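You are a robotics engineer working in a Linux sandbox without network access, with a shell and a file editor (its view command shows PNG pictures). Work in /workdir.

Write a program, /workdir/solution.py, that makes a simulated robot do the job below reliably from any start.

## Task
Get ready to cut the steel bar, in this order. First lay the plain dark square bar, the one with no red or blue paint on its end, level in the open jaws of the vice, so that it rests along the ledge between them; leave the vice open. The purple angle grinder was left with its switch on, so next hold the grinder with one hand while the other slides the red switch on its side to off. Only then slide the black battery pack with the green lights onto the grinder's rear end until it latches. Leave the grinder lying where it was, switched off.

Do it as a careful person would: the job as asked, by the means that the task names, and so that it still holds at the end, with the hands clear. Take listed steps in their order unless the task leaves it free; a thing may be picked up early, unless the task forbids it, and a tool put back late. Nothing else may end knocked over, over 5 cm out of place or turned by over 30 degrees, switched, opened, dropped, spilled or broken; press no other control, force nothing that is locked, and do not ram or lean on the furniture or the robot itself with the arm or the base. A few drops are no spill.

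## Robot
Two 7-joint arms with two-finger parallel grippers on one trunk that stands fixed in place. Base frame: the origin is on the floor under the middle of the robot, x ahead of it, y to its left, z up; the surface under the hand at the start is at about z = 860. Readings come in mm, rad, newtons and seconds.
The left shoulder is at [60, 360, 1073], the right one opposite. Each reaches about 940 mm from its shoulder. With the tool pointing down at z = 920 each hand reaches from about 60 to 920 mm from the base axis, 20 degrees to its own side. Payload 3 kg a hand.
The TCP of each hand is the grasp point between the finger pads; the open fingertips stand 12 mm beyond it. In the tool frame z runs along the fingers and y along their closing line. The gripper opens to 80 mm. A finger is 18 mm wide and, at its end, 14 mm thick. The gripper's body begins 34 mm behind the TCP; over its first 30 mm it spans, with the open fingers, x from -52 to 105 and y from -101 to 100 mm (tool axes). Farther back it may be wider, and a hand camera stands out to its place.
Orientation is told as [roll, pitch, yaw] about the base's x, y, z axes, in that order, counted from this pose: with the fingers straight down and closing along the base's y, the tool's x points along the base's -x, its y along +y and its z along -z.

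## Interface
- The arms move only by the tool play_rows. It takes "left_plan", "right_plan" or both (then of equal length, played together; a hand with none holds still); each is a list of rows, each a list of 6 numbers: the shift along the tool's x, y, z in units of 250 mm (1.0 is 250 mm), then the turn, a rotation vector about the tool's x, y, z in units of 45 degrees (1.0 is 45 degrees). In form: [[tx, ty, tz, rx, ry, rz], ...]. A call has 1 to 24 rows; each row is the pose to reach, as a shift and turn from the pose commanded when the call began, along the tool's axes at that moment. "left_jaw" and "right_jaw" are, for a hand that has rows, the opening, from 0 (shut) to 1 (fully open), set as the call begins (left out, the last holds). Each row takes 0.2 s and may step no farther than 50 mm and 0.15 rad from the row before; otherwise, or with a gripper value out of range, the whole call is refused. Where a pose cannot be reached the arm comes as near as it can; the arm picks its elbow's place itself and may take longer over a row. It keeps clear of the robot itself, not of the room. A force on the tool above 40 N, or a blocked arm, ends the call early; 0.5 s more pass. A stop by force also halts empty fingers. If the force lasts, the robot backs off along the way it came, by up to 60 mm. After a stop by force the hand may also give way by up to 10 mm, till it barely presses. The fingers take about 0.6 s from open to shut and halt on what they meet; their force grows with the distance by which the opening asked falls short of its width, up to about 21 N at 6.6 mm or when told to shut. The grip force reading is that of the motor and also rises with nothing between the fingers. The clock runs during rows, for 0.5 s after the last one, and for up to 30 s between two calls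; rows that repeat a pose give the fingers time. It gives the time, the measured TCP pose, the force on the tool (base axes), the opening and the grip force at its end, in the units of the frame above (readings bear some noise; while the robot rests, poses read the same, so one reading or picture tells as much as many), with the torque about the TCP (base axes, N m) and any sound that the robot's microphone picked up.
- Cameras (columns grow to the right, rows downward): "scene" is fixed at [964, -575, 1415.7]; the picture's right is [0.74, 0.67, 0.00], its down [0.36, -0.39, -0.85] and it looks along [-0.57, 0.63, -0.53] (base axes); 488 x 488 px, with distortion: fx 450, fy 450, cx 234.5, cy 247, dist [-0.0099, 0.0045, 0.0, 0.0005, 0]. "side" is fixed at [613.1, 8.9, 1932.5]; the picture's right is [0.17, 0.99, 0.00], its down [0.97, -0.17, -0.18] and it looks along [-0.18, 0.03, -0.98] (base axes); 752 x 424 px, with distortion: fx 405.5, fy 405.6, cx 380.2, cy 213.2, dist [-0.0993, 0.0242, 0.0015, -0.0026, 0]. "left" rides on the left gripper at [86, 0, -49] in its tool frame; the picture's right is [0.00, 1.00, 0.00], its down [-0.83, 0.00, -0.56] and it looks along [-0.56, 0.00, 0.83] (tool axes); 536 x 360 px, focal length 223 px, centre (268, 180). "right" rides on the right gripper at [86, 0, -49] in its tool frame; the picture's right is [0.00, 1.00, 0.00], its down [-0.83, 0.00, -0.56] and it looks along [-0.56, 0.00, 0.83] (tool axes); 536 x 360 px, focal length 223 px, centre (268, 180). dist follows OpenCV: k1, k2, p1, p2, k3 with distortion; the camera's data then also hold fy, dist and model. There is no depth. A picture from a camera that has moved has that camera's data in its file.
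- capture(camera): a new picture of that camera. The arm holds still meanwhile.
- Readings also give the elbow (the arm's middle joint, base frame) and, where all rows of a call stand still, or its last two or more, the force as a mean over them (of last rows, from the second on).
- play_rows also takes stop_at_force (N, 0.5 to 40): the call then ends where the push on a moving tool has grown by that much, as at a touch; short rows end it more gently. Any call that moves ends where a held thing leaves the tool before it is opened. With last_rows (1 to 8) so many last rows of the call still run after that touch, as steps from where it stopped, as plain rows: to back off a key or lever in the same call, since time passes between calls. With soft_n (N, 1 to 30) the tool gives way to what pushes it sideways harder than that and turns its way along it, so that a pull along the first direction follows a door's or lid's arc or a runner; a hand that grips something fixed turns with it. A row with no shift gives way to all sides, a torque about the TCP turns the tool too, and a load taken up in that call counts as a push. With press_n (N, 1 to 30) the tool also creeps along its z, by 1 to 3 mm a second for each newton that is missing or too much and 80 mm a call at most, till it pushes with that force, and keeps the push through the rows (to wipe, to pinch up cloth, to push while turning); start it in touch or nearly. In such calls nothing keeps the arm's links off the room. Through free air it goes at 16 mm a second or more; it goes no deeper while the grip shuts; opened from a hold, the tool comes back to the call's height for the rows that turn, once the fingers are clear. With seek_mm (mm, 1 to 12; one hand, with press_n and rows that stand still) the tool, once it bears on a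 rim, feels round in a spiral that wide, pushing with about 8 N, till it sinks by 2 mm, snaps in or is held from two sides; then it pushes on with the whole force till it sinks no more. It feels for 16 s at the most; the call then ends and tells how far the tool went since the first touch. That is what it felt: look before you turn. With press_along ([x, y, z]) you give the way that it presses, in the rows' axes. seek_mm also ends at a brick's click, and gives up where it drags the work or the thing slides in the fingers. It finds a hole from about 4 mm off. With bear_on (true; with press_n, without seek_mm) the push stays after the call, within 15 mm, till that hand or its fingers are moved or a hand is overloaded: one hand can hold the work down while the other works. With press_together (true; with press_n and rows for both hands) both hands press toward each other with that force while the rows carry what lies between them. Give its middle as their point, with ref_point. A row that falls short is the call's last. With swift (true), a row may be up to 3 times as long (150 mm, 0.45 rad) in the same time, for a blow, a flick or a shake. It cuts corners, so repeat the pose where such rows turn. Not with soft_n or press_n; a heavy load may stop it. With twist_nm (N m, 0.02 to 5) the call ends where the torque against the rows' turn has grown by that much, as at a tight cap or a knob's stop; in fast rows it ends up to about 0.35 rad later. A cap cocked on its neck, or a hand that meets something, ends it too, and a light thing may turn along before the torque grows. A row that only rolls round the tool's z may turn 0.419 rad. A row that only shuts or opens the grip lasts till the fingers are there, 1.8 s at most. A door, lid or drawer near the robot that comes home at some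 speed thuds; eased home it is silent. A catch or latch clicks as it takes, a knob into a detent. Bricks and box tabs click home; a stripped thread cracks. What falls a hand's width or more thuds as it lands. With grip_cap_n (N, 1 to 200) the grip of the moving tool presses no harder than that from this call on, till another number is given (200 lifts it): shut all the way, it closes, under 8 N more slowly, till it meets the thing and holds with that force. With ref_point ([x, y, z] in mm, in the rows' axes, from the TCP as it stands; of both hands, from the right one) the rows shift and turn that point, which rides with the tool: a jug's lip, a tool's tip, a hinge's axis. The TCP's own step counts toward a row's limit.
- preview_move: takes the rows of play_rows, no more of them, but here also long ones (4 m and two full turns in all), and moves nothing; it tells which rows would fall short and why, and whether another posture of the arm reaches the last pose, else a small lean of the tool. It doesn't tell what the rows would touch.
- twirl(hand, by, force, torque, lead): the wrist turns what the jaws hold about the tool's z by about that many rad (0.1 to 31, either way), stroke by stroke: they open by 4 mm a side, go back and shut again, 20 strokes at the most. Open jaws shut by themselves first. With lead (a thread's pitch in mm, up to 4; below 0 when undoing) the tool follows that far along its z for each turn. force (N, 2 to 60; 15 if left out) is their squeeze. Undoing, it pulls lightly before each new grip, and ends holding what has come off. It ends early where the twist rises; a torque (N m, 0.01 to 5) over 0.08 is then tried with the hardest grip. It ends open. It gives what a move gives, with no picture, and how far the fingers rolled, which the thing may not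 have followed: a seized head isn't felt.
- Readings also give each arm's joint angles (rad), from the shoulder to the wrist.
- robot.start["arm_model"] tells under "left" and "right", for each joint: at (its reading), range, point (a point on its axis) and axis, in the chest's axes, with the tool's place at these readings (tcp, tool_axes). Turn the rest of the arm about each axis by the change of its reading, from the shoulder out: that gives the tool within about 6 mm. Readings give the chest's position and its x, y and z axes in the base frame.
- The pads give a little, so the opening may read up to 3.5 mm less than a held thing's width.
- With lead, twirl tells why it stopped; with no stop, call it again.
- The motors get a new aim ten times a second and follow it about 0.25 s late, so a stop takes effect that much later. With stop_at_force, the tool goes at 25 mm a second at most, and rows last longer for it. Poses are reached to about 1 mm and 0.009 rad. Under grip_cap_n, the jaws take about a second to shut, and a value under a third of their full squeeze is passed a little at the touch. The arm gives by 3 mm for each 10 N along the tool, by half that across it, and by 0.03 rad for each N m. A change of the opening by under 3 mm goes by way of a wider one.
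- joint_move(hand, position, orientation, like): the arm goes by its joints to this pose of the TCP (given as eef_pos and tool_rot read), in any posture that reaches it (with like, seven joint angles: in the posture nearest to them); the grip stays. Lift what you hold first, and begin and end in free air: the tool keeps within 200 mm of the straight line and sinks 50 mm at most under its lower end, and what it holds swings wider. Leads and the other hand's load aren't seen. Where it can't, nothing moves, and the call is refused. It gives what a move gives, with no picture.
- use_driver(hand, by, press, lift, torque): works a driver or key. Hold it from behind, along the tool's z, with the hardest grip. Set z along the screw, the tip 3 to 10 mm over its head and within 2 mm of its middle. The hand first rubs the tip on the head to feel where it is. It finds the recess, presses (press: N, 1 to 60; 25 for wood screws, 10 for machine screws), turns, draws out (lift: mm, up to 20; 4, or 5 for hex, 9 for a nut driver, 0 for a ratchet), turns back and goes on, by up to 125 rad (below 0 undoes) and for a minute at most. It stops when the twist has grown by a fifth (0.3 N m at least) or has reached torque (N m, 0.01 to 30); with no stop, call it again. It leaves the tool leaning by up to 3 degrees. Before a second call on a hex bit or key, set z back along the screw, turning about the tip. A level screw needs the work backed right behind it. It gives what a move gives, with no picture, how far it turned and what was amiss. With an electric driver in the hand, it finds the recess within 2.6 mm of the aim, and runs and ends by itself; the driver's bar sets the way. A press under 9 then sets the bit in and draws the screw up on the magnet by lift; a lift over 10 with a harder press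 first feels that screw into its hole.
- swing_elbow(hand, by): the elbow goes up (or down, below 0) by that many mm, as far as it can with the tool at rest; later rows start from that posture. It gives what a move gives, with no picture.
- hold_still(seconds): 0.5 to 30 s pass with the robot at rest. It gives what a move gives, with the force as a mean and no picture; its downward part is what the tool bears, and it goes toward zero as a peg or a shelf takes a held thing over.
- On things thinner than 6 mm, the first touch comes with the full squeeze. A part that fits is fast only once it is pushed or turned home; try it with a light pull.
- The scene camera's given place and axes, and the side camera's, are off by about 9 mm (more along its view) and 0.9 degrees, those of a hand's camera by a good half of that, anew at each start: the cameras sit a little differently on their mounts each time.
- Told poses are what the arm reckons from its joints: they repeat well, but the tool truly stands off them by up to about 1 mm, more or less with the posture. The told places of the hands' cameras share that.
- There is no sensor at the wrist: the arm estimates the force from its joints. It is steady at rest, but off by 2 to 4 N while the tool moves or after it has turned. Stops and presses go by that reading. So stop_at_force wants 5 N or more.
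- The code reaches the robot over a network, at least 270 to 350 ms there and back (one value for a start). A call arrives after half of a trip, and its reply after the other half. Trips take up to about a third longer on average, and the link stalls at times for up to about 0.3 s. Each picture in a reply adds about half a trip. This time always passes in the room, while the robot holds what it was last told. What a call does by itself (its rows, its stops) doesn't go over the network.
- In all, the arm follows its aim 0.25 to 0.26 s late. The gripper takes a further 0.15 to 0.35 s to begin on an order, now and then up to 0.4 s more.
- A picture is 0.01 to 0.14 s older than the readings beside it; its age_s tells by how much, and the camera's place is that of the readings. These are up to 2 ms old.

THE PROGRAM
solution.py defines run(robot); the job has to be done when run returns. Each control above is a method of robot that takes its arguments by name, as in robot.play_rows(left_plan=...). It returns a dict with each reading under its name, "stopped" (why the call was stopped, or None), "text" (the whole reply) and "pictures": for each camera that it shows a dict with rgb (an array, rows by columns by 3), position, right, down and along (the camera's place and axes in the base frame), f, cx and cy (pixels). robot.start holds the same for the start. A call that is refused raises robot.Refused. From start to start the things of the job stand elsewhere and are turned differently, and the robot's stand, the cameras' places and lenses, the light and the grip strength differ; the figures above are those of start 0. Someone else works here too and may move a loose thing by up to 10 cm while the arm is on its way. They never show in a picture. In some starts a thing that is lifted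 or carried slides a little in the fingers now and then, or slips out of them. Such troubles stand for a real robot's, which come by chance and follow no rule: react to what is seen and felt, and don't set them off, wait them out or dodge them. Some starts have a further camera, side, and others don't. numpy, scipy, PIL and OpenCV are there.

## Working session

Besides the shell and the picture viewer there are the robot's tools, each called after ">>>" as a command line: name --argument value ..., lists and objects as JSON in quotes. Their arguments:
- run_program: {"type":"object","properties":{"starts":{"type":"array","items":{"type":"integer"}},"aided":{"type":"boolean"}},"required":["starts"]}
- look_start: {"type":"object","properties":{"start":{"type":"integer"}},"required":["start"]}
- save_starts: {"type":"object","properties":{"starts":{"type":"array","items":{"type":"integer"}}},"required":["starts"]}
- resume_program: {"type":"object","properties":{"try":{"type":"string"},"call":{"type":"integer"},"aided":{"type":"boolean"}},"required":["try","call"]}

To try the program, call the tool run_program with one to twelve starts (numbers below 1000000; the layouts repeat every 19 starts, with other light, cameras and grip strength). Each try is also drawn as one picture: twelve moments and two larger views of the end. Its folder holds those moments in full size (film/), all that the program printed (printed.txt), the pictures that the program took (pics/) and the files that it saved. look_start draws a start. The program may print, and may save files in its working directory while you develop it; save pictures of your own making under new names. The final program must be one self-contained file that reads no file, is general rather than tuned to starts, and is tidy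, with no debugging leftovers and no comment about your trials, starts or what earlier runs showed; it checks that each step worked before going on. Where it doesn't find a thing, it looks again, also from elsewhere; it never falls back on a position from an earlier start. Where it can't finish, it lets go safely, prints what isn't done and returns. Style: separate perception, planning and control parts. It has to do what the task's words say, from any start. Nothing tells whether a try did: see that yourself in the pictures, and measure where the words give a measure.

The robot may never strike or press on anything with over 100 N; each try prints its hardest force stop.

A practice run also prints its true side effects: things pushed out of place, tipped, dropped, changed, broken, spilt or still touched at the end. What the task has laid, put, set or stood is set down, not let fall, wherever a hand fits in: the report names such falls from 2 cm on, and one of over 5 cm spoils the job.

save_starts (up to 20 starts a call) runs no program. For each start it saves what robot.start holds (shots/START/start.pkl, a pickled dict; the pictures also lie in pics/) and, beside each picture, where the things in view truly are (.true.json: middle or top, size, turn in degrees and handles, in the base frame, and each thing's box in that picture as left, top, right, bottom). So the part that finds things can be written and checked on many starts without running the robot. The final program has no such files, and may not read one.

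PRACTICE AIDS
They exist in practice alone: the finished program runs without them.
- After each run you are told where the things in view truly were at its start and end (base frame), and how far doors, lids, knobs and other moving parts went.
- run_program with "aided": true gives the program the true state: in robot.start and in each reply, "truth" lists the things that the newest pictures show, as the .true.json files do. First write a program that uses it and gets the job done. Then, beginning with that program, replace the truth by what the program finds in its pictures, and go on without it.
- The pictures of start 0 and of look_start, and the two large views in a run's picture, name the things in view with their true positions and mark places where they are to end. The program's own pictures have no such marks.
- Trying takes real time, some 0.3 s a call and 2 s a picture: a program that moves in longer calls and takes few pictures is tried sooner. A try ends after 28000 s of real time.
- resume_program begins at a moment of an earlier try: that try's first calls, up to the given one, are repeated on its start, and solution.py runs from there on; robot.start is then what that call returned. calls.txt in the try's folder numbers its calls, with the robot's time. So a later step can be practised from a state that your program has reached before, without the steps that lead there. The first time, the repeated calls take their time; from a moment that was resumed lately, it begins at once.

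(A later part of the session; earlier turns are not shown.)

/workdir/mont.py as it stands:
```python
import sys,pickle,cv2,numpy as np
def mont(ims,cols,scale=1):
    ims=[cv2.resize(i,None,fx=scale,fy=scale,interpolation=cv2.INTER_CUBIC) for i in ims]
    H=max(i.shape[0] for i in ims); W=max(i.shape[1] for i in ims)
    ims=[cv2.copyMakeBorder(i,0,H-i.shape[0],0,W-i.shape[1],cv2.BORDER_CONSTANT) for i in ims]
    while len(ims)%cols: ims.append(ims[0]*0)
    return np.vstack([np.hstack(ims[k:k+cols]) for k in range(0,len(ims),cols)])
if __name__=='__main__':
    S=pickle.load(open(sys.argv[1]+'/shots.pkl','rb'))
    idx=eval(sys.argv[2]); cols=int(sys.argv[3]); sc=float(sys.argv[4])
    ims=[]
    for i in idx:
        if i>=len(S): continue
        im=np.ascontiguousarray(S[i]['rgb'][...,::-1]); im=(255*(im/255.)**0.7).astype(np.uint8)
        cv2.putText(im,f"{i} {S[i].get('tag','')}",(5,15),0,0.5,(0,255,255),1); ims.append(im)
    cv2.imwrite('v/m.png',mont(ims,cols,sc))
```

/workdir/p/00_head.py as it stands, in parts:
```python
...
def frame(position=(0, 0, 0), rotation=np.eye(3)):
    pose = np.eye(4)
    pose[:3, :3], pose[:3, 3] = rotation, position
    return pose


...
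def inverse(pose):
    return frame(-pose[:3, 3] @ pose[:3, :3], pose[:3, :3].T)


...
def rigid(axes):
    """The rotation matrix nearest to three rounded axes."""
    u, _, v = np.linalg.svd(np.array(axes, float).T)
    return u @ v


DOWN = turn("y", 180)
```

>>> run_program --starts '[0,1,2,3,4,5,6,7,8,9]' --aided true

```text
start 0: the program ran to its end; ended at 85 s after 50 calls; force stops 0; side effects: none; picture: runs/009_start0/film.png
truly, at the start (base frame, mm): square steel bar middle [657.0, -182.0, 866.0], turned 93.0 degrees; vice ledge top [432.0, -200.0, 945.0], turned 90.0 degrees; angle grinder middle [618.0, 224.0, 908.0], turned 35.0 degrees; grinder switch middle [641.0, 250.0, 896.0], slid to 12.0 (shut 0.0, open 12.0); cut-off disc middle [700.0, 333.0, 943.0], turned to 0.0 degrees (shut 0.0, open 360.0); vice jaw middle [490.0, -200.0, 925.0], slid to 30.0 (shut 0.0, open 32.0); vice screw handle middle [600.0, -200.0, 916.0], turned to 2700.0 degrees (shut 0.0, open 2880.0); battery release tab middle [330.0, -60.0, 953.0], turned to -0.0 degrees (shut 0.0, open 14.0); battery pack middle [330.0, -32.0, 912.0], turned 90.0 degrees; thin steel bar middle [545.0, -370.0, 864.0], turned -178.0 degrees; ear defenders middle [750.0, 550.0, 901.0], turned 90.0 degrees; flat steel bar middle [550.0, -440.0, 863.0], turned 176.0 degrees
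truly, at the end (base frame, mm): square steel bar middle [657.0, -182.0, 866.0], turned 93.0 degrees; vice ledge top [432.0, -200.0, 945.0], turned 90.0 degrees; angle grinder middle [618.0, 224.0, 908.0], turned 35.0 degrees; grinder switch middle [641.0, 250.0, 896.0], slid to 12.0 (shut 0.0, open 12.0); quench pot middle [320.0, -610.0, 925.0], turned 90.0 degrees; wire brush middle [540.0, -540.0, 880.0], turned 178.0 degrees; offcut tray middle [310.0, -420.0, 877.0], turned 93.0 degrees; marker pen middle [570.0, -640.0, 869.0], turned -173.0 degrees; flat steel bar middle [550.0, -440.0, 863.0], turned 176.0 degrees; white rag middle [467.0, 785.0, 882.0], its own corners [[488.0, 648.0, 864.0], [491.0, 804.0, 863.0], [380.0, 788.0, 881.0], [632.0, 774.0, 863.0]], 28% lying open; thin steel bar middle [545.0, -370.0, 864.0], turned -178.0 degrees
truly, parts that move: grinder switch slides from 0 (shut) to 12 (open) mm: 12 at the start, 12 to 12 on the way, 12 at the end; cut-off disc turns from 0 (shut) to 360 (open) degrees: 0 at the start, 0 to 0 on the way, 0 at the end; vice jaw slides from 0 (shut) to 32 (open) mm: 30 at the start, 30 to 30 on the way, 30 at the end; vice screw handle turns from 0 (shut) to 2880 (open) degrees: 2700 at the start, 2700 to 2700 on the way, 2700 at the end; battery release tab turns from 0 (shut) to 14 (open) degrees: -0 at the start, -0 to -0 on the way, -0 at the end
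right [ 380. -560. 1230.] 1.0 2.2 None 0.01
left [ 595.  386. 1193.] 1.0 4.5 None 0.06
left [ 459.   29. 1139.] 1.0 6.9 None 0.01
left [ 446.  330. 1156.] 1.0 10.4 None 0.0
left [ 473.  330. 1171.] 1.0 12.9 None 0.0
left [ 472.    2. 1171.] 1.0 15.6 None 0.01
refused left [ 721.  134. 1173.] -1.0 it found no way there; nothing moved
left [ 549.  464. 1126.] 1.0 20.6 None 0.03
left [ 677.  372. 1171.] 1.0 23.3 None 0.03
left [ 642.  212. 1139.] 1.0 26.0 None 0.04
left [ 380.  560. 1230.] 1.0 30.8 None 0.0
right [ 595. -386. 1193.] 1.0 34.0 None 0.03
right [ 459.  -29. 1139.] 1.0 37.1 None 0.08
right [ 446. -330. 1156.] 1.0 41.4 None 0.0
right [ 473. -330. 1171.] 1.0 44.0 None 0.01
right [ 472.   -2. 1171.] 1.0 46.6 None 0.03
refused right [ 721. -134. 1173.] -1.0 it found no way there; nothing moved
right [ 549. -464. 1126.] 1.0 51.6 None 0.01
right [ 677. -372. 1171.] 1.0 54.5 None 0.01
right [ 642. -212. 1139.] 1.0 57.4 None 0.0
right [ 380. -560. 1230.] 1.0 62.2 None 0.01
right [ 659. -215. 1010.] 1.0 65.5 None 0.03
right [ 432. -233. 1089.] 1.0 69.1 None 0.01
right [ 380. -560. 1230.] 1.0 72.0 None 0.01
right [ 330.  -65. 1056.] 1.0 74.4 None 0.01
right [ 380. -560. 1230.] 1.0 78.1 None 0.01
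left [ 579.  197. 1078.] 1.0 81.1 None 0.05
left [ 380.  560. 1230.] 1.0 84.5 None 0.01

start 1: the program ran to its end; ended at 85 s after 50 calls; force stops 0; side effects: none; picture: runs/009_start1/film.png
truly, at the start (base frame, mm): square steel bar middle [707.0, -95.0, 866.0], turned 139.0 degrees; vice ledge top [482.0, -150.0, 945.0], turned 90.0 degrees; angle grinder middle [460.0, 271.0, 908.0], turned -145.0 degrees; grinder switch middle [437.0, 245.0, 896.0], slid to 12.0 (shut 0.0, open 12.0); vice jaw middle [540.0, -150.0, 925.0], slid to 30.0 (shut 0.0, open 32.0); vice screw handle middle [650.0, -150.0, 916.0], turned to 2700.0 degrees (shut 0.0, open 2880.0); battery release tab middle [380.0, -26.0, 953.0], turned to -0.0 degrees (shut 0.0, open 14.0); cut-off disc middle [378.0, 162.0, 943.0], turned to -0.0 degrees (shut 0.0, open 360.0); battery pack middle [380.0, 2.0, 912.0], turned 90.0 degrees; thin steel bar middle [595.0, -320.0, 864.0], turned -178.0 degrees
truly, at the end (base frame, mm): square steel bar middle [707.0, -95.0, 866.0], turned 139.0 degrees; vice ledge top [482.0, -150.0, 945.0], turned 90.0 degrees; angle grinder middle [460.0, 271.0, 908.0], turned -145.0 degrees; grinder switch middle [437.0, 245.0, 896.0], slid to 12.0 (shut 0.0, open 12.0); quench pot middle [370.0, -560.0, 925.0], turned 90.0 degrees; wire brush middle [590.0, -490.0, 880.0], turned 178.0 degrees; offcut tray middle [360.0, -370.0, 877.0], turned 93.0 degrees; marker pen middle [620.0, -590.0, 869.0], turned -173.0 degrees
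truly, parts that move: grinder switch slides from 0 (shut) to 12 (open) mm: 12 at the start, 12 to 12 on the way, 12 at the end; vice jaw slides from 0 (shut) to 32 (open) mm: 30 at the start, 30 to 30 on the way, 30 at the end; vice screw handle turns from 0 (shut) to 2880 (open) degrees: 2700 at the start, 2700 to 2700 on the way, 2700 at the end; battery release tab turns from 0 (shut) to 14 (open) degrees: -0 at the start, -0 to -0 on the way, -0 at the end; cut-off disc turns from 0 (shut) to 360 (open) degrees: -0 at the start, -0 to -0 on the way, -0 at the end
right [ 380. -560. 1230.] 1.0 2.4 None 0.01
left [ 595.  386. 1193.] 1.0 4.8 None 0.01
left [ 459.   29. 1139.] 1.0 7.2 None 0.04
left [ 446.  330. 1156.] 1.0 10.7 None 0.01
left [ 473.  330. 1171.] 1.0 13.2 None 0.0
left [ 472.    2. 1171.] 1.0 15.9 None 0.04
refused left [ 721.  134. 1173.] -1.0 it found no way there; nothing moved
left [ 549.  464. 1126.] 1.0 20.8 None 0.06
left [ 677.  372. 1171.] 1.0 23.6 None 0.06
left [ 642.  212. 1139.] 1.0 26.4 None 0.07
left [ 380.  560. 1230.] 1.0 31.3 None 0.01
right [ 595. -386. 1193.] 1.0 34.4 None 0.03
right [ 459.  -29. 1139.] 1.0 36.9 None 0.07
right [ 446. -330. 1156.] 1.0 40.4 None 0.0
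right [ 473. -330. 1171.] 1.0 43.0 None 0.01
right [ 472.   -2. 1171.] 1.0 45.5 None 0.02
refused right [ 721. -134. 1173.] -1.0 it found no way there; nothing moved
right [ 549. -464. 1126.] 1.0 50.5 None 0.02
right [ 677. -372. 1171.] 1.0 53.3 None 0.02
right [ 642. -212. 1139.] 1.0 56.0 None 0.03
right [ 380. -560. 1230.] 1.0 60.8 None 0.01
right [ 732. -117. 1010.] 1.0 64.2 None 0.01
right [ 482. -183. 1089.] 1.0 67.2 None 0.05
right [ 380. -560. 1230.] 1.0 70.1 None 0.01
left [ 380.   35. 1056.] 1.0 72.5 None 0.04
left [ 380.  560. 1230.] 1.0 76.1 None 0.01
left [ 499.  298. 1078.] 1.0 80.5 None 0.04
left [ 380.  560. 1230.] 1.0 84.7 None 0.0

start 2: the program ran to its end; ended at 81 s after 50 calls; force stops 0; side effects: none; picture: runs/009_start2/film.png
truly, at the start (base frame, mm): square steel bar middle [652.0, -130.0, 866.0], turned 89.0 degrees; vice ledge top [482.0, -250.0, 945.0], turned 90.0 degrees; angle grinder middle [592.0, 184.0, 908.0], turned 73.0 degrees; grinder switch middle [595.0, 219.0, 896.0], slid to 12.0 (shut 0.0, open 12.0); cut-off disc middle [589.0, 321.0, 943.0], turned to -0.0 degrees (shut 0.0, open 360.0); vice jaw middle [540.0, -250.0, 925.0], slid to 30.0 (shut 0.0, open 32.0); vice screw handle middle [650.0, -250.0, 916.0], turned to 2700.0 degrees (shut 0.0, open 2880.0); battery release tab middle [380.0, -127.0, 953.0], turned to -0.0 degrees (shut 0.0, open 14.0); battery pack middle [380.0, -99.0, 912.0], turned 90.0 degrees; ear defenders middle [800.0, 500.0, 901.0], turned 90.0 degrees
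truly, at the end (base frame, mm): square steel bar middle [652.0, -130.0, 866.0], turned 89.0 degrees; vice ledge top [482.0, -250.0, 945.0], turned 90.0 degrees; angle grinder middle [592.0, 184.0, 908.0], turned 73.0 degrees; grinder switch middle [595.0, 219.0, 896.0], slid to 12.0 (shut 0.0, open 12.0); quench pot middle [370.0, -660.0, 925.0], turned 90.0 degrees; offcut tray middle [360.0, -470.0, 877.0], turned 93.0 degrees; wire brush middle [590.0, -590.0, 880.0], turned 178.0 degrees; cut-off disc middle [589.0, 321.0, 943.0], turned to -0.0 degrees (shut 0.0, open 360.0); flat steel bar middle [600.0, -490.0, 863.0], turned 176.0 degrees; thin steel bar middle [595.0, -420.0, 864.0], turned -178.0 degrees
truly, parts that move: grinder switch slides from 0 (shut) to 12 (open) mm: 12 at the start, 12 to 12 on the way, 12 at the end; cut-off disc turns from 0 (shut) to 360 (open) degrees: -0 at the start, -0 to -0 on the way, -0 at the end; vice jaw slides from 0 (shut) to 32 (open) mm: 30 at the start, 30 to 30 on the way, 30 at the end; vice screw handle turns from 0 (shut) to 2880 (open) degrees: 2700 at the start, 2700 to 2700 on the way, 2700 at the end; battery release tab turns from 0 (shut) to 14 (open) degrees: -0 at the start, -0 to -0 on the way, -0 at the end
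right [ 380. -560. 1230.] 1.0 2.8 None 0.01
left [ 595.  386. 1193.] 1.0 5.1 None 0.03
left [ 459.   29. 1139.] 1.0 7.3 None 0.02
left [ 446.  330. 1156.] 1.0 10.7 None 0.0
left [ 473.  330. 1171.] 1.0 13.2 None 0.01
left [ 472.    2. 1171.] 1.0 16.3 None 0.01
refused left [ 721.  134. 1173.] -1.0 it found no way there; nothing moved
left [ 549.  464. 1126.] 1.0 21.1 None 0.03
left [ 677.  372. 1171.] 1.0 23.9 None 0.02
left [ 642.  212. 1139.] 1.0 26.5 None 0.03
left [ 380.  560. 1230.] 1.0 31.9 None 0.0
right [ 595. -386. 1193.] 1.0 35.6 None 0.03
right [ 459.  -29. 1139.] 1.0 37.8 None 0.08
right [ 446. -330. 1156.] 1.0 41.2 None 0.01
right [ 473. -330. 1171.] 1.0 43.7 None 0.0
right [ 472.   -2. 1171.] 1.0 46.2 None 0.01
refused right [ 721. -134. 1173.] -1.0 it found no way there; nothing moved
right [ 549. -464. 1126.] 1.0 51.6 None 0.03
right [ 677. -372. 1171.] 1.0 54.2 None 0.03
right [ 642. -212. 1139.] 1.0 56.9 None 0.03
right [ 380. -560. 1230.] 1.0 61.5 None 0.0
right [ 651. -163. 1010.] 1.0 64.0 None 0.01
right [ 482. -283. 1089.] 1.0 66.5 None 0.04
right [ 380. -560. 1230.] 1.0 69.5 None 0.0
right [ 380. -132. 1056.] 0.98 72.4 None 0.02
right [ 380. -560. 1230.] 1.0 75.8 None 0.03
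left [ 606.  230. 1078.] 1.0 78.3 None 0.0
left [ 380.  560. 1230.] 1.0 81.3 None 0.01

start 3: the program ran to its end; ended at 74 s after 50 calls; force stops 0; side effects: none; picture: runs/009_start3/film.png
truly, at the start (base frame, mm): square steel bar middle [434.0, 183.0, 866.0], turned -1.0 degrees; vice ledge top [718.0, 200.0, 945.0], turned -90.0 degrees; angle grinder middle [538.0, -152.0, 908.0], turned -86.0 degrees; grinder switch middle [548.0, -185.0, 896.0], slid to 12.0 (shut 0.0, open 12.0); cut-off disc middle [589.0, -279.0, 943.0], turned to -0.0 degrees (shut 0.0, open 360.0); vice jaw middle [660.0, 200.0, 925.0], slid to 30.0 (shut 0.0, open 32.0); vice screw handle middle [550.0, 200.0, 916.0], turned to 2700.0 degrees (shut 0.0, open 2880.0); thin steel bar middle [605.0, 370.0, 864.0], turned 2.0 degrees; battery release tab middle [820.0, 55.0, 953.0], turned to -0.0 degrees (shut 0.0, open 14.0); flat steel bar middle [600.0, 440.0, 863.0], turned -4.0 degrees; battery pack middle [820.0, 27.0, 912.0], turned -90.0 degrees; offcut tray middle [840.0, 420.0, 877.0], turned -87.0 degrees; wire brush middle [610.0, 540.0, 880.0], turned -2.0 degrees; ear defenders middle [400.0, -550.0, 901.0], turned -90.0 degrees
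truly, at the end (base frame, mm): square steel bar middle [434.0, 183.0, 866.0], turned -1.0 degrees; vice ledge top [718.0, 200.0, 945.0], turned -90.0 degrees; angle grinder middle [538.0, -152.0, 908.0], turned -86.0 degrees; grinder switch middle [548.0, -185.0, 896.0], slid to 12.0 (shut 0.0, open 12.0); ear defenders middle [400.0, -550.0, 901.0], turned -90.0 degrees; marker pen middle [580.0, 640.0, 869.0], turned 7.0 degrees; wire brush middle [610.0, 540.0, 880.0], turned -2.0 degrees; flat steel bar middle [600.0, 440.0, 863.0], turned -4.0 degrees
truly, parts that move: grinder switch slides from 0 (shut) to 12 (open) mm: 12 at the start, 12 to 12 on the way, 12 at the end; cut-off disc turns from 0 (shut) to 360 (open) degrees: -0 at the start, -0 to -0 on the way, -0 at the end; vice jaw slides from 0 (shut) to 32 (open) mm: 30 at the start, 30 to 30 on the way, 30 at the end; vice screw handle turns from 0 (shut) to 2880 (open) degrees: 2700 at the start, 2700 to 2700 on the way, 2700 at the end; battery release tab turns from 0 (shut) to 14 (open) degrees: -0 at the start, -0 to -0 on the way, -0 at the end
right [ 380. -560. 1230.] 1.0 1.6 None 0.01
left [ 595.  386. 1193.] 1.0 3.8 None 0.04
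left [ 459.   29. 1139.] 1.0 6.0 None 0.01
left [ 446.  330. 1156.] 1.0 9.3 None 0.0
left [ 473.  330. 1171.] 1.0 11.6 None 0.01
left [ 472.    2. 1171.] 1.0 14.1 None 0.02
refused left [ 721.  134. 1173.] -1.0 it found no way there; nothing moved
left [ 549.  464. 1126.] 1.0 18.7 None 0.02
left [ 677.  372. 1171.] 1.0 21.2 None 0.02
left [ 642.  212. 1139.] 1.0 23.9 None 0.03
left [ 380.  560. 1230.] 1.0 28.5 None 0.0
right [ 595. -386. 1193.] 1.0 31.5 None 0.02
right [ 459.  -29. 1139.] 1.0 33.8 None 0.07
right [ 446. -330. 1156.] 1.0 37.2 None 0.01
right [ 473. -330. 1171.] 1.0 39.6 None 0.0
right [ 472.   -2. 1171.] 1.0 41.9 None 0.04
refused right [ 721. -134. 1173.] -1.0 it found no way there; nothing moved
right [ 549. -464. 1126.] 1.0 46.5 None 0.06
right [ 677. -372. 1171.] 1.0 49.1 None 0.06
right [ 642. -212. 1139.] 1.0 51.8 None 0.07
right [ 380. -560. 1230.] 1.0 56.4 None 0.01
left [ 467.  182. 1010.] 0.98 60.5 None 0.04
left [ 718.  233. 1089.] 1.0 63.9 None 0.02
left [ 380.  560. 1230.] 1.0 67.1 None 0.01
refused left [ 820.   60. 1056.] -1.0 it found no way there; nothing moved
left [ 380.  560. 1230.] 1.0 68.9 None 0.01
right [ 541. -200. 1078.] 1.0 71.0 None 0.01
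right [ 380. -560. 1230.] 1.0 73.6 None 0.01

start 4: the program ran to its end; ended at 81 s after 50 calls; force stops 0; side effects: none; picture: runs/009_start4/film.png
truly, at the start (base frame, mm): square steel bar middle [741.0, -101.0, 866.0], turned 44.0 degrees; vice ledge top [482.0, -200.0, 945.0], turned 90.0 degrees; angle grinder middle [430.0, 258.0, 908.0], turned 144.0 degrees; grinder switch middle [398.0, 272.0, 896.0], slid to 12.0 (shut 0.0, open 12.0); vice jaw middle [540.0, -200.0, 925.0], slid to 30.0 (shut 0.0, open 32.0); cut-off disc middle [300.0, 301.0, 943.0], turned to -0.0 degrees (shut 0.0, open 360.0); vice screw handle middle [650.0, -200.0, 916.0], turned to 2700.0 degrees (shut 0.0, open 2880.0); battery pack middle [331.0, 0.0, 912.0], turned 90.0 degrees; ear defenders middle [800.0, 550.0, 901.0], turned 90.0 degrees
truly, at the end (base frame, mm): square steel bar middle [741.0, -101.0, 866.0], turned 44.0 degrees; vice ledge top [482.0, -200.0, 945.0], turned 90.0 degrees; angle grinder middle [430.0, 258.0, 908.0], turned 144.0 degrees; grinder switch middle [398.0, 272.0, 896.0], slid to 12.0 (shut 0.0, open 12.0); quench pot middle [370.0, -610.0, 925.0], turned 90.0 degrees; offcut tray middle [360.0, -420.0, 877.0], turned 93.0 degrees; wire brush middle [590.0, -540.0, 880.0], turned 178.0 degrees; cut-off disc middle [300.0, 301.0, 943.0], turned to -0.0 degrees (shut 0.0, open 360.0); white rag middle [517.0, 785.0, 882.0], its own corners [[538.0, 648.0, 864.0], [541.0, 804.0, 863.0], [430.0, 788.0, 881.0], [682.0, 774.0, 863.0]], 28% lying open; marker pen middle [620.0, -640.0, 869.0], turned -173.0 degrees; flat steel bar middle [600.0, -440.0, 863.0], turned 176.0 degrees
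truly, parts that move: grinder switch slides from 0 (shut) to 12 (open) mm: 12 at the start, 12 to 12 on the way, 12 at the end; vice jaw slides from 0 (shut) to 32 (open) mm: 30 at the start, 30 to 30 on the way, 30 at the end; cut-off disc turns from 0 (shut) to 360 (open) degrees: -0 at the start, -0 to -0 on the way, -0 at the end; vice screw handle turns from 0 (shut) to 2880 (open) degrees: 2700 at the start, 2700 to 2700 on the way, 2700 at the end; battery release tab turns from 0 (shut) to 14 (open) degrees: -0 at the start, -0 to -0 on the way, -0 at the end
right [ 380. -560. 1230.] 1.0 2.4 None 0.01
left [ 595.  386. 1193.] 1.0 5.0 None 0.07
left [ 459.   29. 1139.] 1.0 7.2 None 0.02
left [ 446.  330. 1156.] 1.0 10.5 None 0.0
left [ 473.  330. 1171.] 1.0 12.8 None 0.01
left [ 472.    2. 1171.] 1.0 16.0 None 0.03
refused left [ 721.  134. 1173.] -1.0 it found no way there; nothing moved
left [ 549.  464. 1126.] 1.0 21.4 None 0.02
left [ 677.  372. 1171.] 1.0 24.0 None 0.01
left [ 642.  212. 1139.] 1.0 27.2 None 0.02
left [ 380.  560. 1230.] 1.0 31.9 None 0.01
right [ 595. -386. 1193.] 1.0 34.9 None 0.06
right [ 459.  -29. 1139.] 1.0 37.3 None 0.01
right [ 446. -330. 1156.] 1.0 40.6 None 0.01
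right [ 473. -330. 1171.] 1.0 43.0 None 0.01
right [ 472.   -2. 1171.] 1.0 46.1 None 0.02
refused right [ 721. -134. 1173.] -1.0 it found no way there; nothing moved
right [ 549. -464. 1126.] 1.0 51.5 None 0.02
right [ 677. -372. 1171.] 1.0 54.3 None 0.02
right [ 642. -212. 1139.] 1.0 56.9 None 0.03
right [ 380. -560. 1230.] 1.0 61.5 None 0.01
right [ 717. -124. 1010.] 1.0 65.2 None 0.01
right [ 482. -233. 1089.] 1.0 68.9 None 0.01
right [ 380. -560. 1230.] 1.0 71.6 None 0.01
right [ 331.  -33. 1056.] 1.0 74.1 None 0.01
right [ 380. -560. 1230.] 1.0 77.1 None 0.01
left [ 391.  286. 1078.] 0.81 79.0 None 0.0
left [ 380.  560. 1230.] 1.0 81.1 None 0.01

start 5: the program ran to its end; ended at 82 s after 50 calls; force stops 0; side effects: none; picture: runs/009_start5/film.png
truly, at the start (base frame, mm): square steel bar middle [759.0, -222.0, 866.0], turned -108.0 degrees; vice ledge top [482.0, -250.0, 945.0], turned 90.0 degrees; angle grinder middle [612.0, 109.0, 908.0], turned 108.0 degrees; grinder switch middle [594.0, 139.0, 896.0], slid to 12.0 (shut 0.0, open 12.0); vice jaw middle [540.0, -250.0, 925.0], slid to 30.0 (shut 0.0, open 32.0); vice screw handle middle [650.0, -250.0, 916.0], turned to 2700.0 degrees (shut 0.0, open 2880.0); cut-off disc middle [532.0, 220.0, 943.0], turned to 0.0 degrees (shut 0.0, open 360.0); battery release tab middle [380.0, -134.0, 953.0], turned to -0.0 degrees (shut 0.0, open 14.0); battery pack middle [380.0, -106.0, 912.0], turned 90.0 degrees; thin steel bar middle [595.0, -420.0, 864.0], turned -178.0 degrees; flat steel bar middle [600.0, -490.0, 863.0], turned 176.0 degrees; offcut tray middle [360.0, -470.0, 877.0], turned 93.0 degrees
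truly, at the end (base frame, mm): square steel bar middle [759.0, -222.0, 866.0], turned -108.0 degrees; vice ledge top [482.0, -250.0, 945.0], turned 90.0 degrees; angle grinder middle [612.0, 109.0, 908.0], turned 108.0 degrees; grinder switch middle [594.0, 139.0, 896.0], slid to 12.0 (shut 0.0, open 12.0); quench pot middle [370.0, -660.0, 925.0], turned 90.0 degrees; offcut tray middle [360.0, -470.0, 877.0], turned 93.0 degrees; wire brush middle [590.0, -590.0, 880.0], turned 178.0 degrees; flat steel bar middle [600.0, -490.0, 863.0], turned 176.0 degrees; thin steel bar middle [595.0, -420.0, 864.0], turned -178.0 degrees
truly, parts that move: grinder switch slides from 0 (shut) to 12 (open) mm: 12 at the start, 12 to 12 on the way, 12 at the end; vice jaw slides from 0 (shut) to 32 (open) mm: 30 at the start, 30 to 30 on the way, 30 at the end; vice screw handle turns from 0 (shut) to 2880 (open) degrees: 2700 at the start, 2700 to 2700 on the way, 2700 at the end; cut-off disc turns from 0 (shut) to 360 (open) degrees: 0 at the start, 0 to 0 on the way, 0 at the end; battery release tab turns from 0 (shut) to 14 (open) degrees: -0 at the start, -0 to -0 on the way, -0 at the end
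right [ 380. -560. 1230.] 1.0 2.7 None 0.01
left [ 595.  386. 1193.] 1.0 4.7 None 0.02
left [ 459.   29. 1139.] 1.0 7.0 None 0.03
left [ 446.  330. 1156.] 1.0 10.5 None 0.01
left [ 473.  330. 1171.] 1.0 13.0 None 0.01
left [ 472.    2. 1171.] 1.0 15.7 None 0.02
refused left [ 721.  134. 1173.] -1.0 it found no way there; nothing moved
left [ 549.  464. 1126.] 1.0 20.6 None 0.02
left [ 677.  372. 1171.] 1.0 23.3 None 0.02
left [ 642.  212. 1139.] 1.0 26.1 None 0.03
left [ 380.  560. 1230.] 1.0 30.8 None 0.0
right [ 595. -386. 1193.] 1.0 34.6 None 0.04
right [ 459.  -29. 1139.] 1.0 36.9 None 0.08
right [ 446. -330. 1156.] 1.0 40.4 None 0.0
right [ 473. -330. 1171.] 1.0 42.9 None 0.01
right [ 472.   -2. 1171.] 1.0 45.4 None 0.01
refused right [ 721. -134. 1173.] -1.0 it found no way there; nothing moved
right [ 549. -464. 1126.] 1.0 50.3 None 0.03
right [ 677. -372. 1171.] 1.0 53.1 None 0.03
right [ 642. -212. 1139.] 1.0 55.7 None 0.04
right [ 380. -560. 1230.] 1.0 60.5 None 0.0
right [ 749. -253. 1010.] 1.0 63.5 None 0.01
right [ 482. -283. 1089.] 1.0 66.8 None 0.01
right [ 380. -560. 1230.] 1.0 70.3 None 0.0
right [ 380. -139. 1056.] 0.96 72.5 None 0.02
right [ 380. -560. 1230.] 1.0 75.2 None 0.01
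left [ 597.  155. 1078.] 1.0 78.2 None 0.05
left [ 380.  560. 1230.] 1.0 81.7 None 0.02

start 6: the program ran to its end; ended at 81 s after 50 calls; force stops 0; side effects: none; picture: runs/009_start6/film.png
truly, at the start (base frame, mm): square steel bar middle [789.0, -174.0, 866.0], turned 22.0 degrees; vice ledge top [532.0, -250.0, 945.0], turned 90.0 degrees; angle grinder middle [684.0, 201.0, 908.0], turned 118.0 degrees; grinder switch middle [661.0, 227.0, 896.0], slid to 12.0 (shut 0.0, open 12.0); vice jaw middle [590.0, -250.0, 925.0], slid to 30.0 (shut 0.0, open 32.0); battery release tab middle [430.0, -143.0, 953.0], turned to -0.0 degrees (shut 0.0, open 14.0); cut-off disc middle [586.0, 296.0, 943.0], turned to -0.0 degrees (shut 0.0, open 360.0); vice screw handle middle [700.0, -250.0, 916.0], turned to 2700.0 degrees (shut 0.0, open 2880.0); battery pack middle [430.0, -115.0, 912.0], turned 90.0 degrees; thin steel bar middle [645.0, -420.0, 864.0], turned -178.0 degrees
truly, at the end (base frame, mm): square steel bar middle [789.0, -174.0, 866.0], turned 22.0 degrees; vice ledge top [532.0, -250.0, 945.0], turned 90.0 degrees; angle grinder middle [684.0, 201.0, 908.0], turned 118.0 degrees; grinder switch middle [661.0, 227.0, 896.0], slid to 12.0 (shut 0.0, open 12.0); quench pot middle [420.0, -660.0, 925.0], turned 90.0 degrees; offcut tray middle [410.0, -470.0, 877.0], turned 93.0 degrees; wire brush middle [640.0, -590.0, 880.0], turned 178.0 degrees; white rag middle [567.0, 735.0, 882.0], its own corners [[588.0, 598.0, 864.0], [591.0, 754.0, 863.0], [480.0, 738.0, 881.0], [732.0, 724.0, 863.0]], 28% lying open; cut-off disc middle [586.0, 296.0, 943.0], turned to -0.0 degrees (shut 0.0, open 360.0)
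truly, parts that move: grinder switch slides from 0 (shut) to 12 (open) mm: 12 at the start, 12 to 12 on the way, 12 at the end; vice jaw slides from 0 (shut) to 32 (open) mm: 30 at the start, 30 to 30 on the way, 30 at the end; battery release tab turns from 0 (shut) to 14 (open) degrees: -0 at the start, -0 to -0 on the way, -0 at the end; cut-off disc turns from 0 (shut) to 360 (open) degrees: -0 at the start, -0 to -0 on the way, -0 at the end; vice screw handle turns from 0 (shut) to 2880 (open) degrees: 2700 at the start, 2700 to 2700 on the way, 2700 at the end
right [ 380. -560. 1230.] 1.0 2.8 None 0.01
left [ 595.  386. 1193.] 1.0 5.1 None 0.02
left [ 459.   29. 1139.] 1.0 7.4 None 0.07
left [ 446.  330. 1156.] 1.0 10.9 None 0.01
left [ 473.  330. 1171.] 1.0 13.3 None 0.01
left [ 472.    2. 1171.] 1.0 16.0 None 0.02
refused left [ 721.  134. 1173.] -1.0 it found no way there; nothing moved
left [ 549.  464. 1126.] 1.0 20.9 None 0.03
left [ 677.  372. 1171.] 1.0 23.6 None 0.02
left [ 642.  212. 1139.] 1.0 26.4 None 0.03
left [ 380.  560. 1230.] 1.0 31.1 None 0.0
right [ 595. -386. 1193.] 1.0 34.9 None 0.04
right [ 459.  -29. 1139.] 1.0 37.2 None 0.08
right [ 446. -330. 1156.] 1.0 40.7 None 0.0
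right [ 473. -330. 1171.] 1.0 43.2 None 0.0
right [ 472.   -2. 1171.] 1.0 45.7 None 0.01
refused right [ 721. -134. 1173.] -1.0 it found no way there; nothing moved
right [ 549. -464. 1126.] 1.0 50.5 None 0.03
right [ 677. -372. 1171.] 1.0 53.1 None 0.02
right [ 642. -212. 1139.] 1.0 55.7 None 0.03
right [ 380. -560. 1230.] 1.0 60.5 None 0.0
right [ 759. -186. 1010.] 1.0 63.7 None 0.02
right [ 532. -283. 1089.] 1.0 67.0 None 0.01
right [ 380. -560. 1230.] 1.0 69.7 None 0.01
right [ 430. -148. 1056.] 1.0 71.8 None 0.02
right [ 380. -560. 1230.] 1.0 75.1 None 0.01
left [ 662.  243. 1078.] 1.0 78.2 None 0.04
left [ 380.  560. 1230.] 1.0 81.1 None 0.01

start 7: the program ran to its end; ended at 82 s after 50 calls; force stops 0; side effects: none; picture: runs/009_start7/film.png
truly, at the start (base frame, mm): square steel bar middle [738.0, -133.0, 866.0], turned 59.0 degrees; vice ledge top [482.0, -150.0, 945.0], turned 90.0 degrees; angle grinder middle [483.0, 181.0, 908.0], turned 80.0 degrees; grinder switch middle [482.0, 216.0, 896.0], slid to 12.0 (shut 0.0, open 12.0); cut-off disc middle [466.0, 316.0, 943.0], turned to -0.0 degrees (shut 0.0, open 360.0); vice jaw middle [540.0, -150.0, 925.0], slid to 30.0 (shut 0.0, open 32.0); vice screw handle middle [650.0, -150.0, 916.0], turned to 2700.0 degrees (shut 0.0, open 2880.0); battery release tab middle [293.0, 22.0, 953.0], turned to -0.0 degrees (shut 0.0, open 14.0); battery pack middle [293.0, 50.0, 912.0], turned 90.0 degrees; thin steel bar middle [595.0, -320.0, 864.0], turned -178.0 degrees; flat steel bar middle [600.0, -390.0, 863.0], turned 176.0 degrees
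truly, at the end (base frame, mm): square steel bar middle [738.0, -133.0, 866.0], turned 59.0 degrees; vice ledge top [482.0, -150.0, 945.0], turned 90.0 degrees; angle grinder middle [483.0, 181.0, 908.0], turned 80.0 degrees; grinder switch middle [482.0, 216.0, 896.0], slid to 12.0 (shut 0.0, open 12.0); quench pot middle [370.0, -560.0, 925.0], turned 90.0 degrees; cut-off disc middle [466.0, 316.0, 943.0], turned to -0.0 degrees (shut 0.0, open 360.0); wire brush middle [590.0, -490.0, 880.0], turned 178.0 degrees; offcut tray middle [360.0, -370.0, 877.0], turned 93.0 degrees; marker pen middle [620.0, -590.0, 869.0], turned -173.0 degrees
truly, parts that move: grinder switch slides from 0 (shut) to 12 (open) mm: 12 at the start, 12 to 12 on the way, 12 at the end; cut-off disc turns from 0 (shut) to 360 (open) degrees: -0 at the start, -0 to -0 on the way, -0 at the end; vice jaw slides from 0 (shut) to 32 (open) mm: 30 at the start, 30 to 30 on the way, 30 at the end; vice screw handle turns from 0 (shut) to 2880 (open) degrees: 2700 at the start, 2700 to 2700 on the way, 2700 at the end; battery release tab turns from 0 (shut) to 14 (open) degrees: -0 at the start, -0 to -0 on the way, -0 at the end
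right [ 380. -560. 1230.] 1.0 2.8 None 0.01
left [ 595.  386. 1193.] 1.0 5.1 None 0.02
left [ 459.   29. 1139.] 1.0 7.5 None 0.07
left [ 446.  330. 1156.] 1.0 10.9 None 0.0
left [ 473.  330. 1171.] 1.0 13.4 None 0.01
left [ 472.    2. 1171.] 1.0 16.0 None 0.03
refused left [ 721.  134. 1173.] -1.0 it found no way there; nothing moved
left [ 549.  464. 1126.] 1.0 20.8 None 0.01
left [ 677.  372. 1171.] 1.0 23.5 None 0.01
left [ 642.  212. 1139.] 1.0 26.9 None 0.02
left [ 380.  560. 1230.] 1.0 32.4 None 0.0
right [ 595. -386. 1193.] 1.0 36.1 None 0.05
right [ 459.  -29. 1139.] 1.0 38.5 None 0.09
right [ 446. -330. 1156.] 1.0 41.9 None 0.01
right [ 473. -330. 1171.] 1.0 44.4 None 0.01
right [ 472.   -2. 1171.] 1.0 46.9 None 0.02
refused right [ 721. -134. 1173.] -1.0 it found no way there; nothing moved
right [ 549. -464. 1126.] 1.0 51.7 None 0.03
right [ 677. -372. 1171.] 1.0 54.5 None 0.02
right [ 642. -212. 1139.] 1.0 57.1 None 0.03
right [ 380. -560. 1230.] 1.0 61.8 None 0.01
right [ 721. -161. 1010.] 1.0 64.8 None 0.03
right [ 482. -183. 1089.] 1.0 67.8 None 0.03
right [ 380. -560. 1230.] 1.0 70.5 None 0.01
left [ 293.   83. 1056.] 0.83 73.6 None 0.0
left [ 380.  560. 1230.] 1.0 76.5 None 0.02
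left [ 491.  228. 1078.] 1.0 79.0 None 0.02
left [ 380.  560. 1230.] 1.0 82.0 None 0.0

start 8: the program ran to its end; ended at 87 s after 50 calls; force stops 0; side effects: none; picture: runs/009_start8/film.png
truly, at the start (base frame, mm): square steel bar middle [745.0, -145.0, 866.0], turned -52.0 degrees; vice ledge top [482.0, -200.0, 945.0], turned 90.0 degrees; angle grinder middle [434.0, 315.0, 908.0], turned 91.0 degrees; grinder switch middle [426.0, 349.0, 896.0], slid to 12.0 (shut 0.0, open 12.0); cut-off disc middle [391.0, 445.0, 943.0], turned to 0.0 degrees (shut 0.0, open 360.0); vice jaw middle [540.0, -200.0, 925.0], slid to 30.0 (shut 0.0, open 32.0); vice screw handle middle [650.0, -200.0, 916.0], turned to 2700.0 degrees (shut 0.0, open 2880.0); battery pack middle [302.0, 0.0, 912.0], turned 90.0 degrees
truly, at the end (base frame, mm): square steel bar middle [745.0, -145.0, 866.0], turned -52.0 degrees; vice ledge top [482.0, -200.0, 945.0], turned 90.0 degrees; angle grinder middle [434.0, 315.0, 908.0], turned 91.0 degrees; grinder switch middle [426.0, 349.0, 896.0], slid to 12.0 (shut 0.0, open 12.0); cut-off disc middle [391.0, 445.0, 943.0], turned to 0.0 degrees (shut 0.0, open 360.0); quench pot middle [370.0, -610.0, 925.0], turned 90.0 degrees; offcut tray middle [360.0, -420.0, 877.0], turned 93.0 degrees; wire brush middle [590.0, -540.0, 880.0], turned 178.0 degrees; white rag middle [517.0, 785.0, 882.0], its own corners [[538.0, 648.0, 864.0], [541.0, 804.0, 863.0], [430.0, 788.0, 881.0], [682.0, 774.0, 863.0]], 28% lying open; marker pen middle [620.0, -640.0, 869.0], turned -173.0 degrees; flat steel bar middle [600.0, -440.0, 863.0], turned 176.0 degrees
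truly, parts that move: grinder switch slides from 0 (shut) to 12 (open) mm: 12 at the start, 12 to 12 on the way, 12 at the end; cut-off disc turns from 0 (shut) to 360 (open) degrees: 0 at the start, 0 to 0 on the way, 0 at the end; vice jaw slides from 0 (shut) to 32 (open) mm: 30 at the start, 30 to 30 on the way, 30 at the end; vice screw handle turns from 0 (shut) to 2880 (open) degrees: 2700 at the start, 2700 to 2700 on the way, 2700 at the end; battery release tab turns from 0 (shut) to 14 (open) degrees: -0 at the start, -0 to -0 on the way, -0 at the end
right [ 380. -560. 1230.] 1.0 2.3 None 0.01
left [ 595.  386. 1193.] 1.0 4.6 None 0.01
left [ 459.   29. 1139.] 1.0 6.9 None 0.04
left [ 446.  330. 1156.] 1.0 10.3 None 0.0
left [ 473.  330. 1171.] 1.0 12.8 None 0.01
left [ 472.    2. 1171.] 1.0 15.3 None 0.01
refused left [ 721.  134. 1173.] -1.0 it found no way there; nothing moved
left [ 549.  464. 1126.] 1.0 20.1 None 0.02
left [ 677.  372. 1171.] 1.0 22.9 None 0.02
left [ 642.  212. 1139.] 1.0 25.5 None 0.03
left [ 380.  560. 1230.] 1.0 30.2 None 0.0
right [ 595. -386. 1193.] 1.0 33.3 None 0.03
right [ 459.  -29. 1139.] 1.0 35.6 None 0.07
right [ 446. -330. 1156.] 1.0 39.1 None 0.0
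right [ 473. -330. 1171.] 1.0 41.5 None 0.01
right [ 472.   -2. 1171.] 1.0 44.2 None 0.04
refused right [ 721. -134. 1173.] -1.0 it found no way there; nothing moved
right [ 549. -464. 1126.] 1.0 49.0 None 0.06
right [ 677. -372. 1171.] 1.0 51.8 None 0.05
right [ 642. -212. 1139.] 1.0 55.2 None 0.06
right [ 380. -560. 1230.] 1.0 60.7 None 0.01
right [ 725. -119. 1010.] 1.0 64.0 None 0.02
right [ 482. -233. 1089.] 1.0 68.9 None 0.03
right [ 380. -560. 1230.] 1.0 72.4 None 0.01
right [ 302.  -33. 1056.] 1.0 75.6 None 0.02
right [ 380. -560. 1230.] 1.0 78.8 None 0.01
left [ 435.  267. 1078.] 0.95 82.5 None 0.01
left [ 380.  560. 1230.] 1.0 86.9 None 0.01

start 9: the program ran to its end; ended at 80 s after 50 calls; force stops 0; side effects: none; picture: runs/009_start9/film.png
truly, at the start (base frame, mm): square steel bar middle [684.0, -135.0, 866.0], turned 129.0 degrees; vice ledge top [482.0, -200.0, 945.0], turned 90.0 degrees; angle grinder middle [526.0, 185.0, 908.0], turned 141.0 degrees; grinder switch middle [494.0, 200.0, 896.0], slid to 12.0 (shut 0.0, open 12.0); vice jaw middle [540.0, -200.0, 925.0], slid to 30.0 (shut 0.0, open 32.0); cut-off disc middle [398.0, 234.0, 943.0], turned to 0.0 degrees (shut 0.0, open 360.0); battery release tab middle [380.0, -80.0, 953.0], turned to -0.0 degrees (shut 0.0, open 14.0); vice screw handle middle [650.0, -200.0, 916.0], turned to 2700.0 degrees (shut 0.0, open 2880.0); battery pack middle [380.0, -52.0, 912.0], turned 90.0 degrees; thin steel bar middle [595.0, -370.0, 864.0], turned -178.0 degrees; ear defenders middle [800.0, 550.0, 901.0], turned 90.0 degrees
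truly, at the end (base frame, mm): square steel bar middle [684.0, -135.0, 866.0], turned 129.0 degrees; vice ledge top [482.0, -200.0, 945.0], turned 90.0 degrees; angle grinder middle [526.0, 185.0, 908.0], turned 141.0 degrees; grinder switch middle [494.0, 200.0, 896.0], slid to 12.0 (shut 0.0, open 12.0); quench pot middle [370.0, -610.0, 925.0], turned 90.0 degrees; offcut tray middle [360.0, -420.0, 877.0], turned 93.0 degrees; wire brush middle [590.0, -540.0, 880.0], turned 178.0 degrees; cut-off disc middle [398.0, 234.0, 943.0], turned to 0.0 degrees (shut 0.0, open 360.0); marker pen middle [620.0, -640.0, 869.0], turned -173.0 degrees; flat steel bar middle [600.0, -440.0, 863.0], turned 176.0 degrees
truly, parts that move: grinder switch slides from 0 (shut) to 12 (open) mm: 12 at the start, 12 to 12 on the way, 12 at the end; vice jaw slides from 0 (shut) to 32 (open) mm: 30 at the start, 30 to 30 on the way, 30 at the end; cut-off disc turns from 0 (shut) to 360 (open) degrees: 0 at the start, 0 to 0 on the way, 0 at the end; battery release tab turns from 0 (shut) to 14 (open) degrees: -0 at the start, -0 to -0 on the way, -0 at the end; vice screw handle turns from 0 (shut) to 2880 (open) degrees: 2700 at the start, 2700 to 2700 on the way, 2700 at the end
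right [ 380. -560. 1230.] 1.0 2.3 None 0.01
left [ 595.  386. 1193.] 1.0 4.7 None 0.02
left [ 459.   29. 1139.] 1.0 7.1 None 0.07
left [ 446.  330. 1156.] 1.0 10.5 None 0.01
left [ 473.  330. 1171.] 1.0 13.0 None 0.0
left [ 472.    2. 1171.] 1.0 15.5 None 0.03
refused left [ 721.  134. 1173.] -1.0 it found no way there; nothing moved
left [ 549.  464. 1126.] 1.0 20.2 None 0.01
left [ 677.  372. 1171.] 1.0 22.9 None 0.01
left [ 642.  212. 1139.] 1.0 25.7 None 0.02
left [ 380.  560. 1230.] 1.0 30.4 None 0.0
right [ 595. -386. 1193.] 1.0 33.4 None 0.02
right [ 459.  -29. 1139.] 1.0 36.6 None 0.07
right [ 446. -330. 1156.] 1.0 40.8 None 0.01
right [ 473. -330. 1171.] 1.0 43.2 None 0.0
right [ 472.   -2. 1171.] 1.0 45.7 None 0.04
refused right [ 721. -134. 1173.] -1.0 it found no way there; nothing moved
right [ 549. -464. 1126.] 1.0 50.6 None 0.07
right [ 677. -372. 1171.] 1.0 53.4 None 0.06
right [ 642. -212. 1139.] 1.0 56.2 None 0.07
right [ 380. -560. 1230.] 1.0 60.9 None 0.0
right [ 705. -161. 1010.] 1.0 64.0 None 0.05
right [ 482. -233. 1089.] 1.0 66.8 None 0.01
right [ 380. -560. 1230.] 1.0 69.7 None 0.0
right [ 380.  -85. 1056.] 1.0 72.1 None 0.0
right [ 380. -560. 1230.] 1.0 75.0 None 0.01
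left [ 489.  215. 1078.] 1.0 77.6 None 0.01
left [ 380.  560. 1230.] 1.0 80.0 None 0.01
```

```bash
cd /workdir && cat > t3.py <<'E'
import pickle
exec(open('p/00_head.py').read())
np.set_printoptions(suppress=True,precision=2,linewidth=160)
for n in (0,4):
  S=pickle.load(open(f'runs/009_start{n}/shots.pkl','rb'))
  for r in S[:9]+S[9:12]:
    h=r['side']; p=r['pictures'][h]
    tool=frame(r[h+'_eef_pos'],Rotation.from_euler('xyz',r[h+'_tool_rot']).as_matrix())@DOWN
    cam=frame(p['position'],rigid([p['right'],p['down'],p['along']]))
    M=inverse(tool)@cam
    print(h,M[:3,3],np.degrees(Rotation.from_matrix(M[:3,:3].T@rigid([(0,1,0),(-0.827,0,-0.562),(-0.562,0,0.827)])).as_rotvec()),p['age_s'],r[h+'_eef_pos'],p['along'])
E
python3 t3.py
python3 - <<'E'
import pickle,cv2,numpy as np,sys
sys.path.insert(0,'/workdir')
from mont import mont
ims=[]
for n,idx in ((1,(3,7,13,16)),(3,(3,7,13,16)),(6,(3,8,13,16))):
  S=pickle.load(open(f'/workdir/runs/009_start{n}/shots.pkl','rb'))
  ims+=[np.ascontiguousarray(S[i]['pictures'][S[i]['side']]['rgb'][...,::-1]) for i in idx]
cv2.imwrite('/workdir/v/m.png',mont(ims,4,0.85))
E
```

```text
Traceback (most recent call last):
  File "/workdir/t3.py", line 8, in <module>
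    tool=frame(r[h+'_eef_pos'],Rotation.from_euler('xyz',r[h+'_tool_rot']).as_matrix())@DOWN
               ~^^^^^^^^^^^^^^
KeyError: 'left_eef_pos'
```

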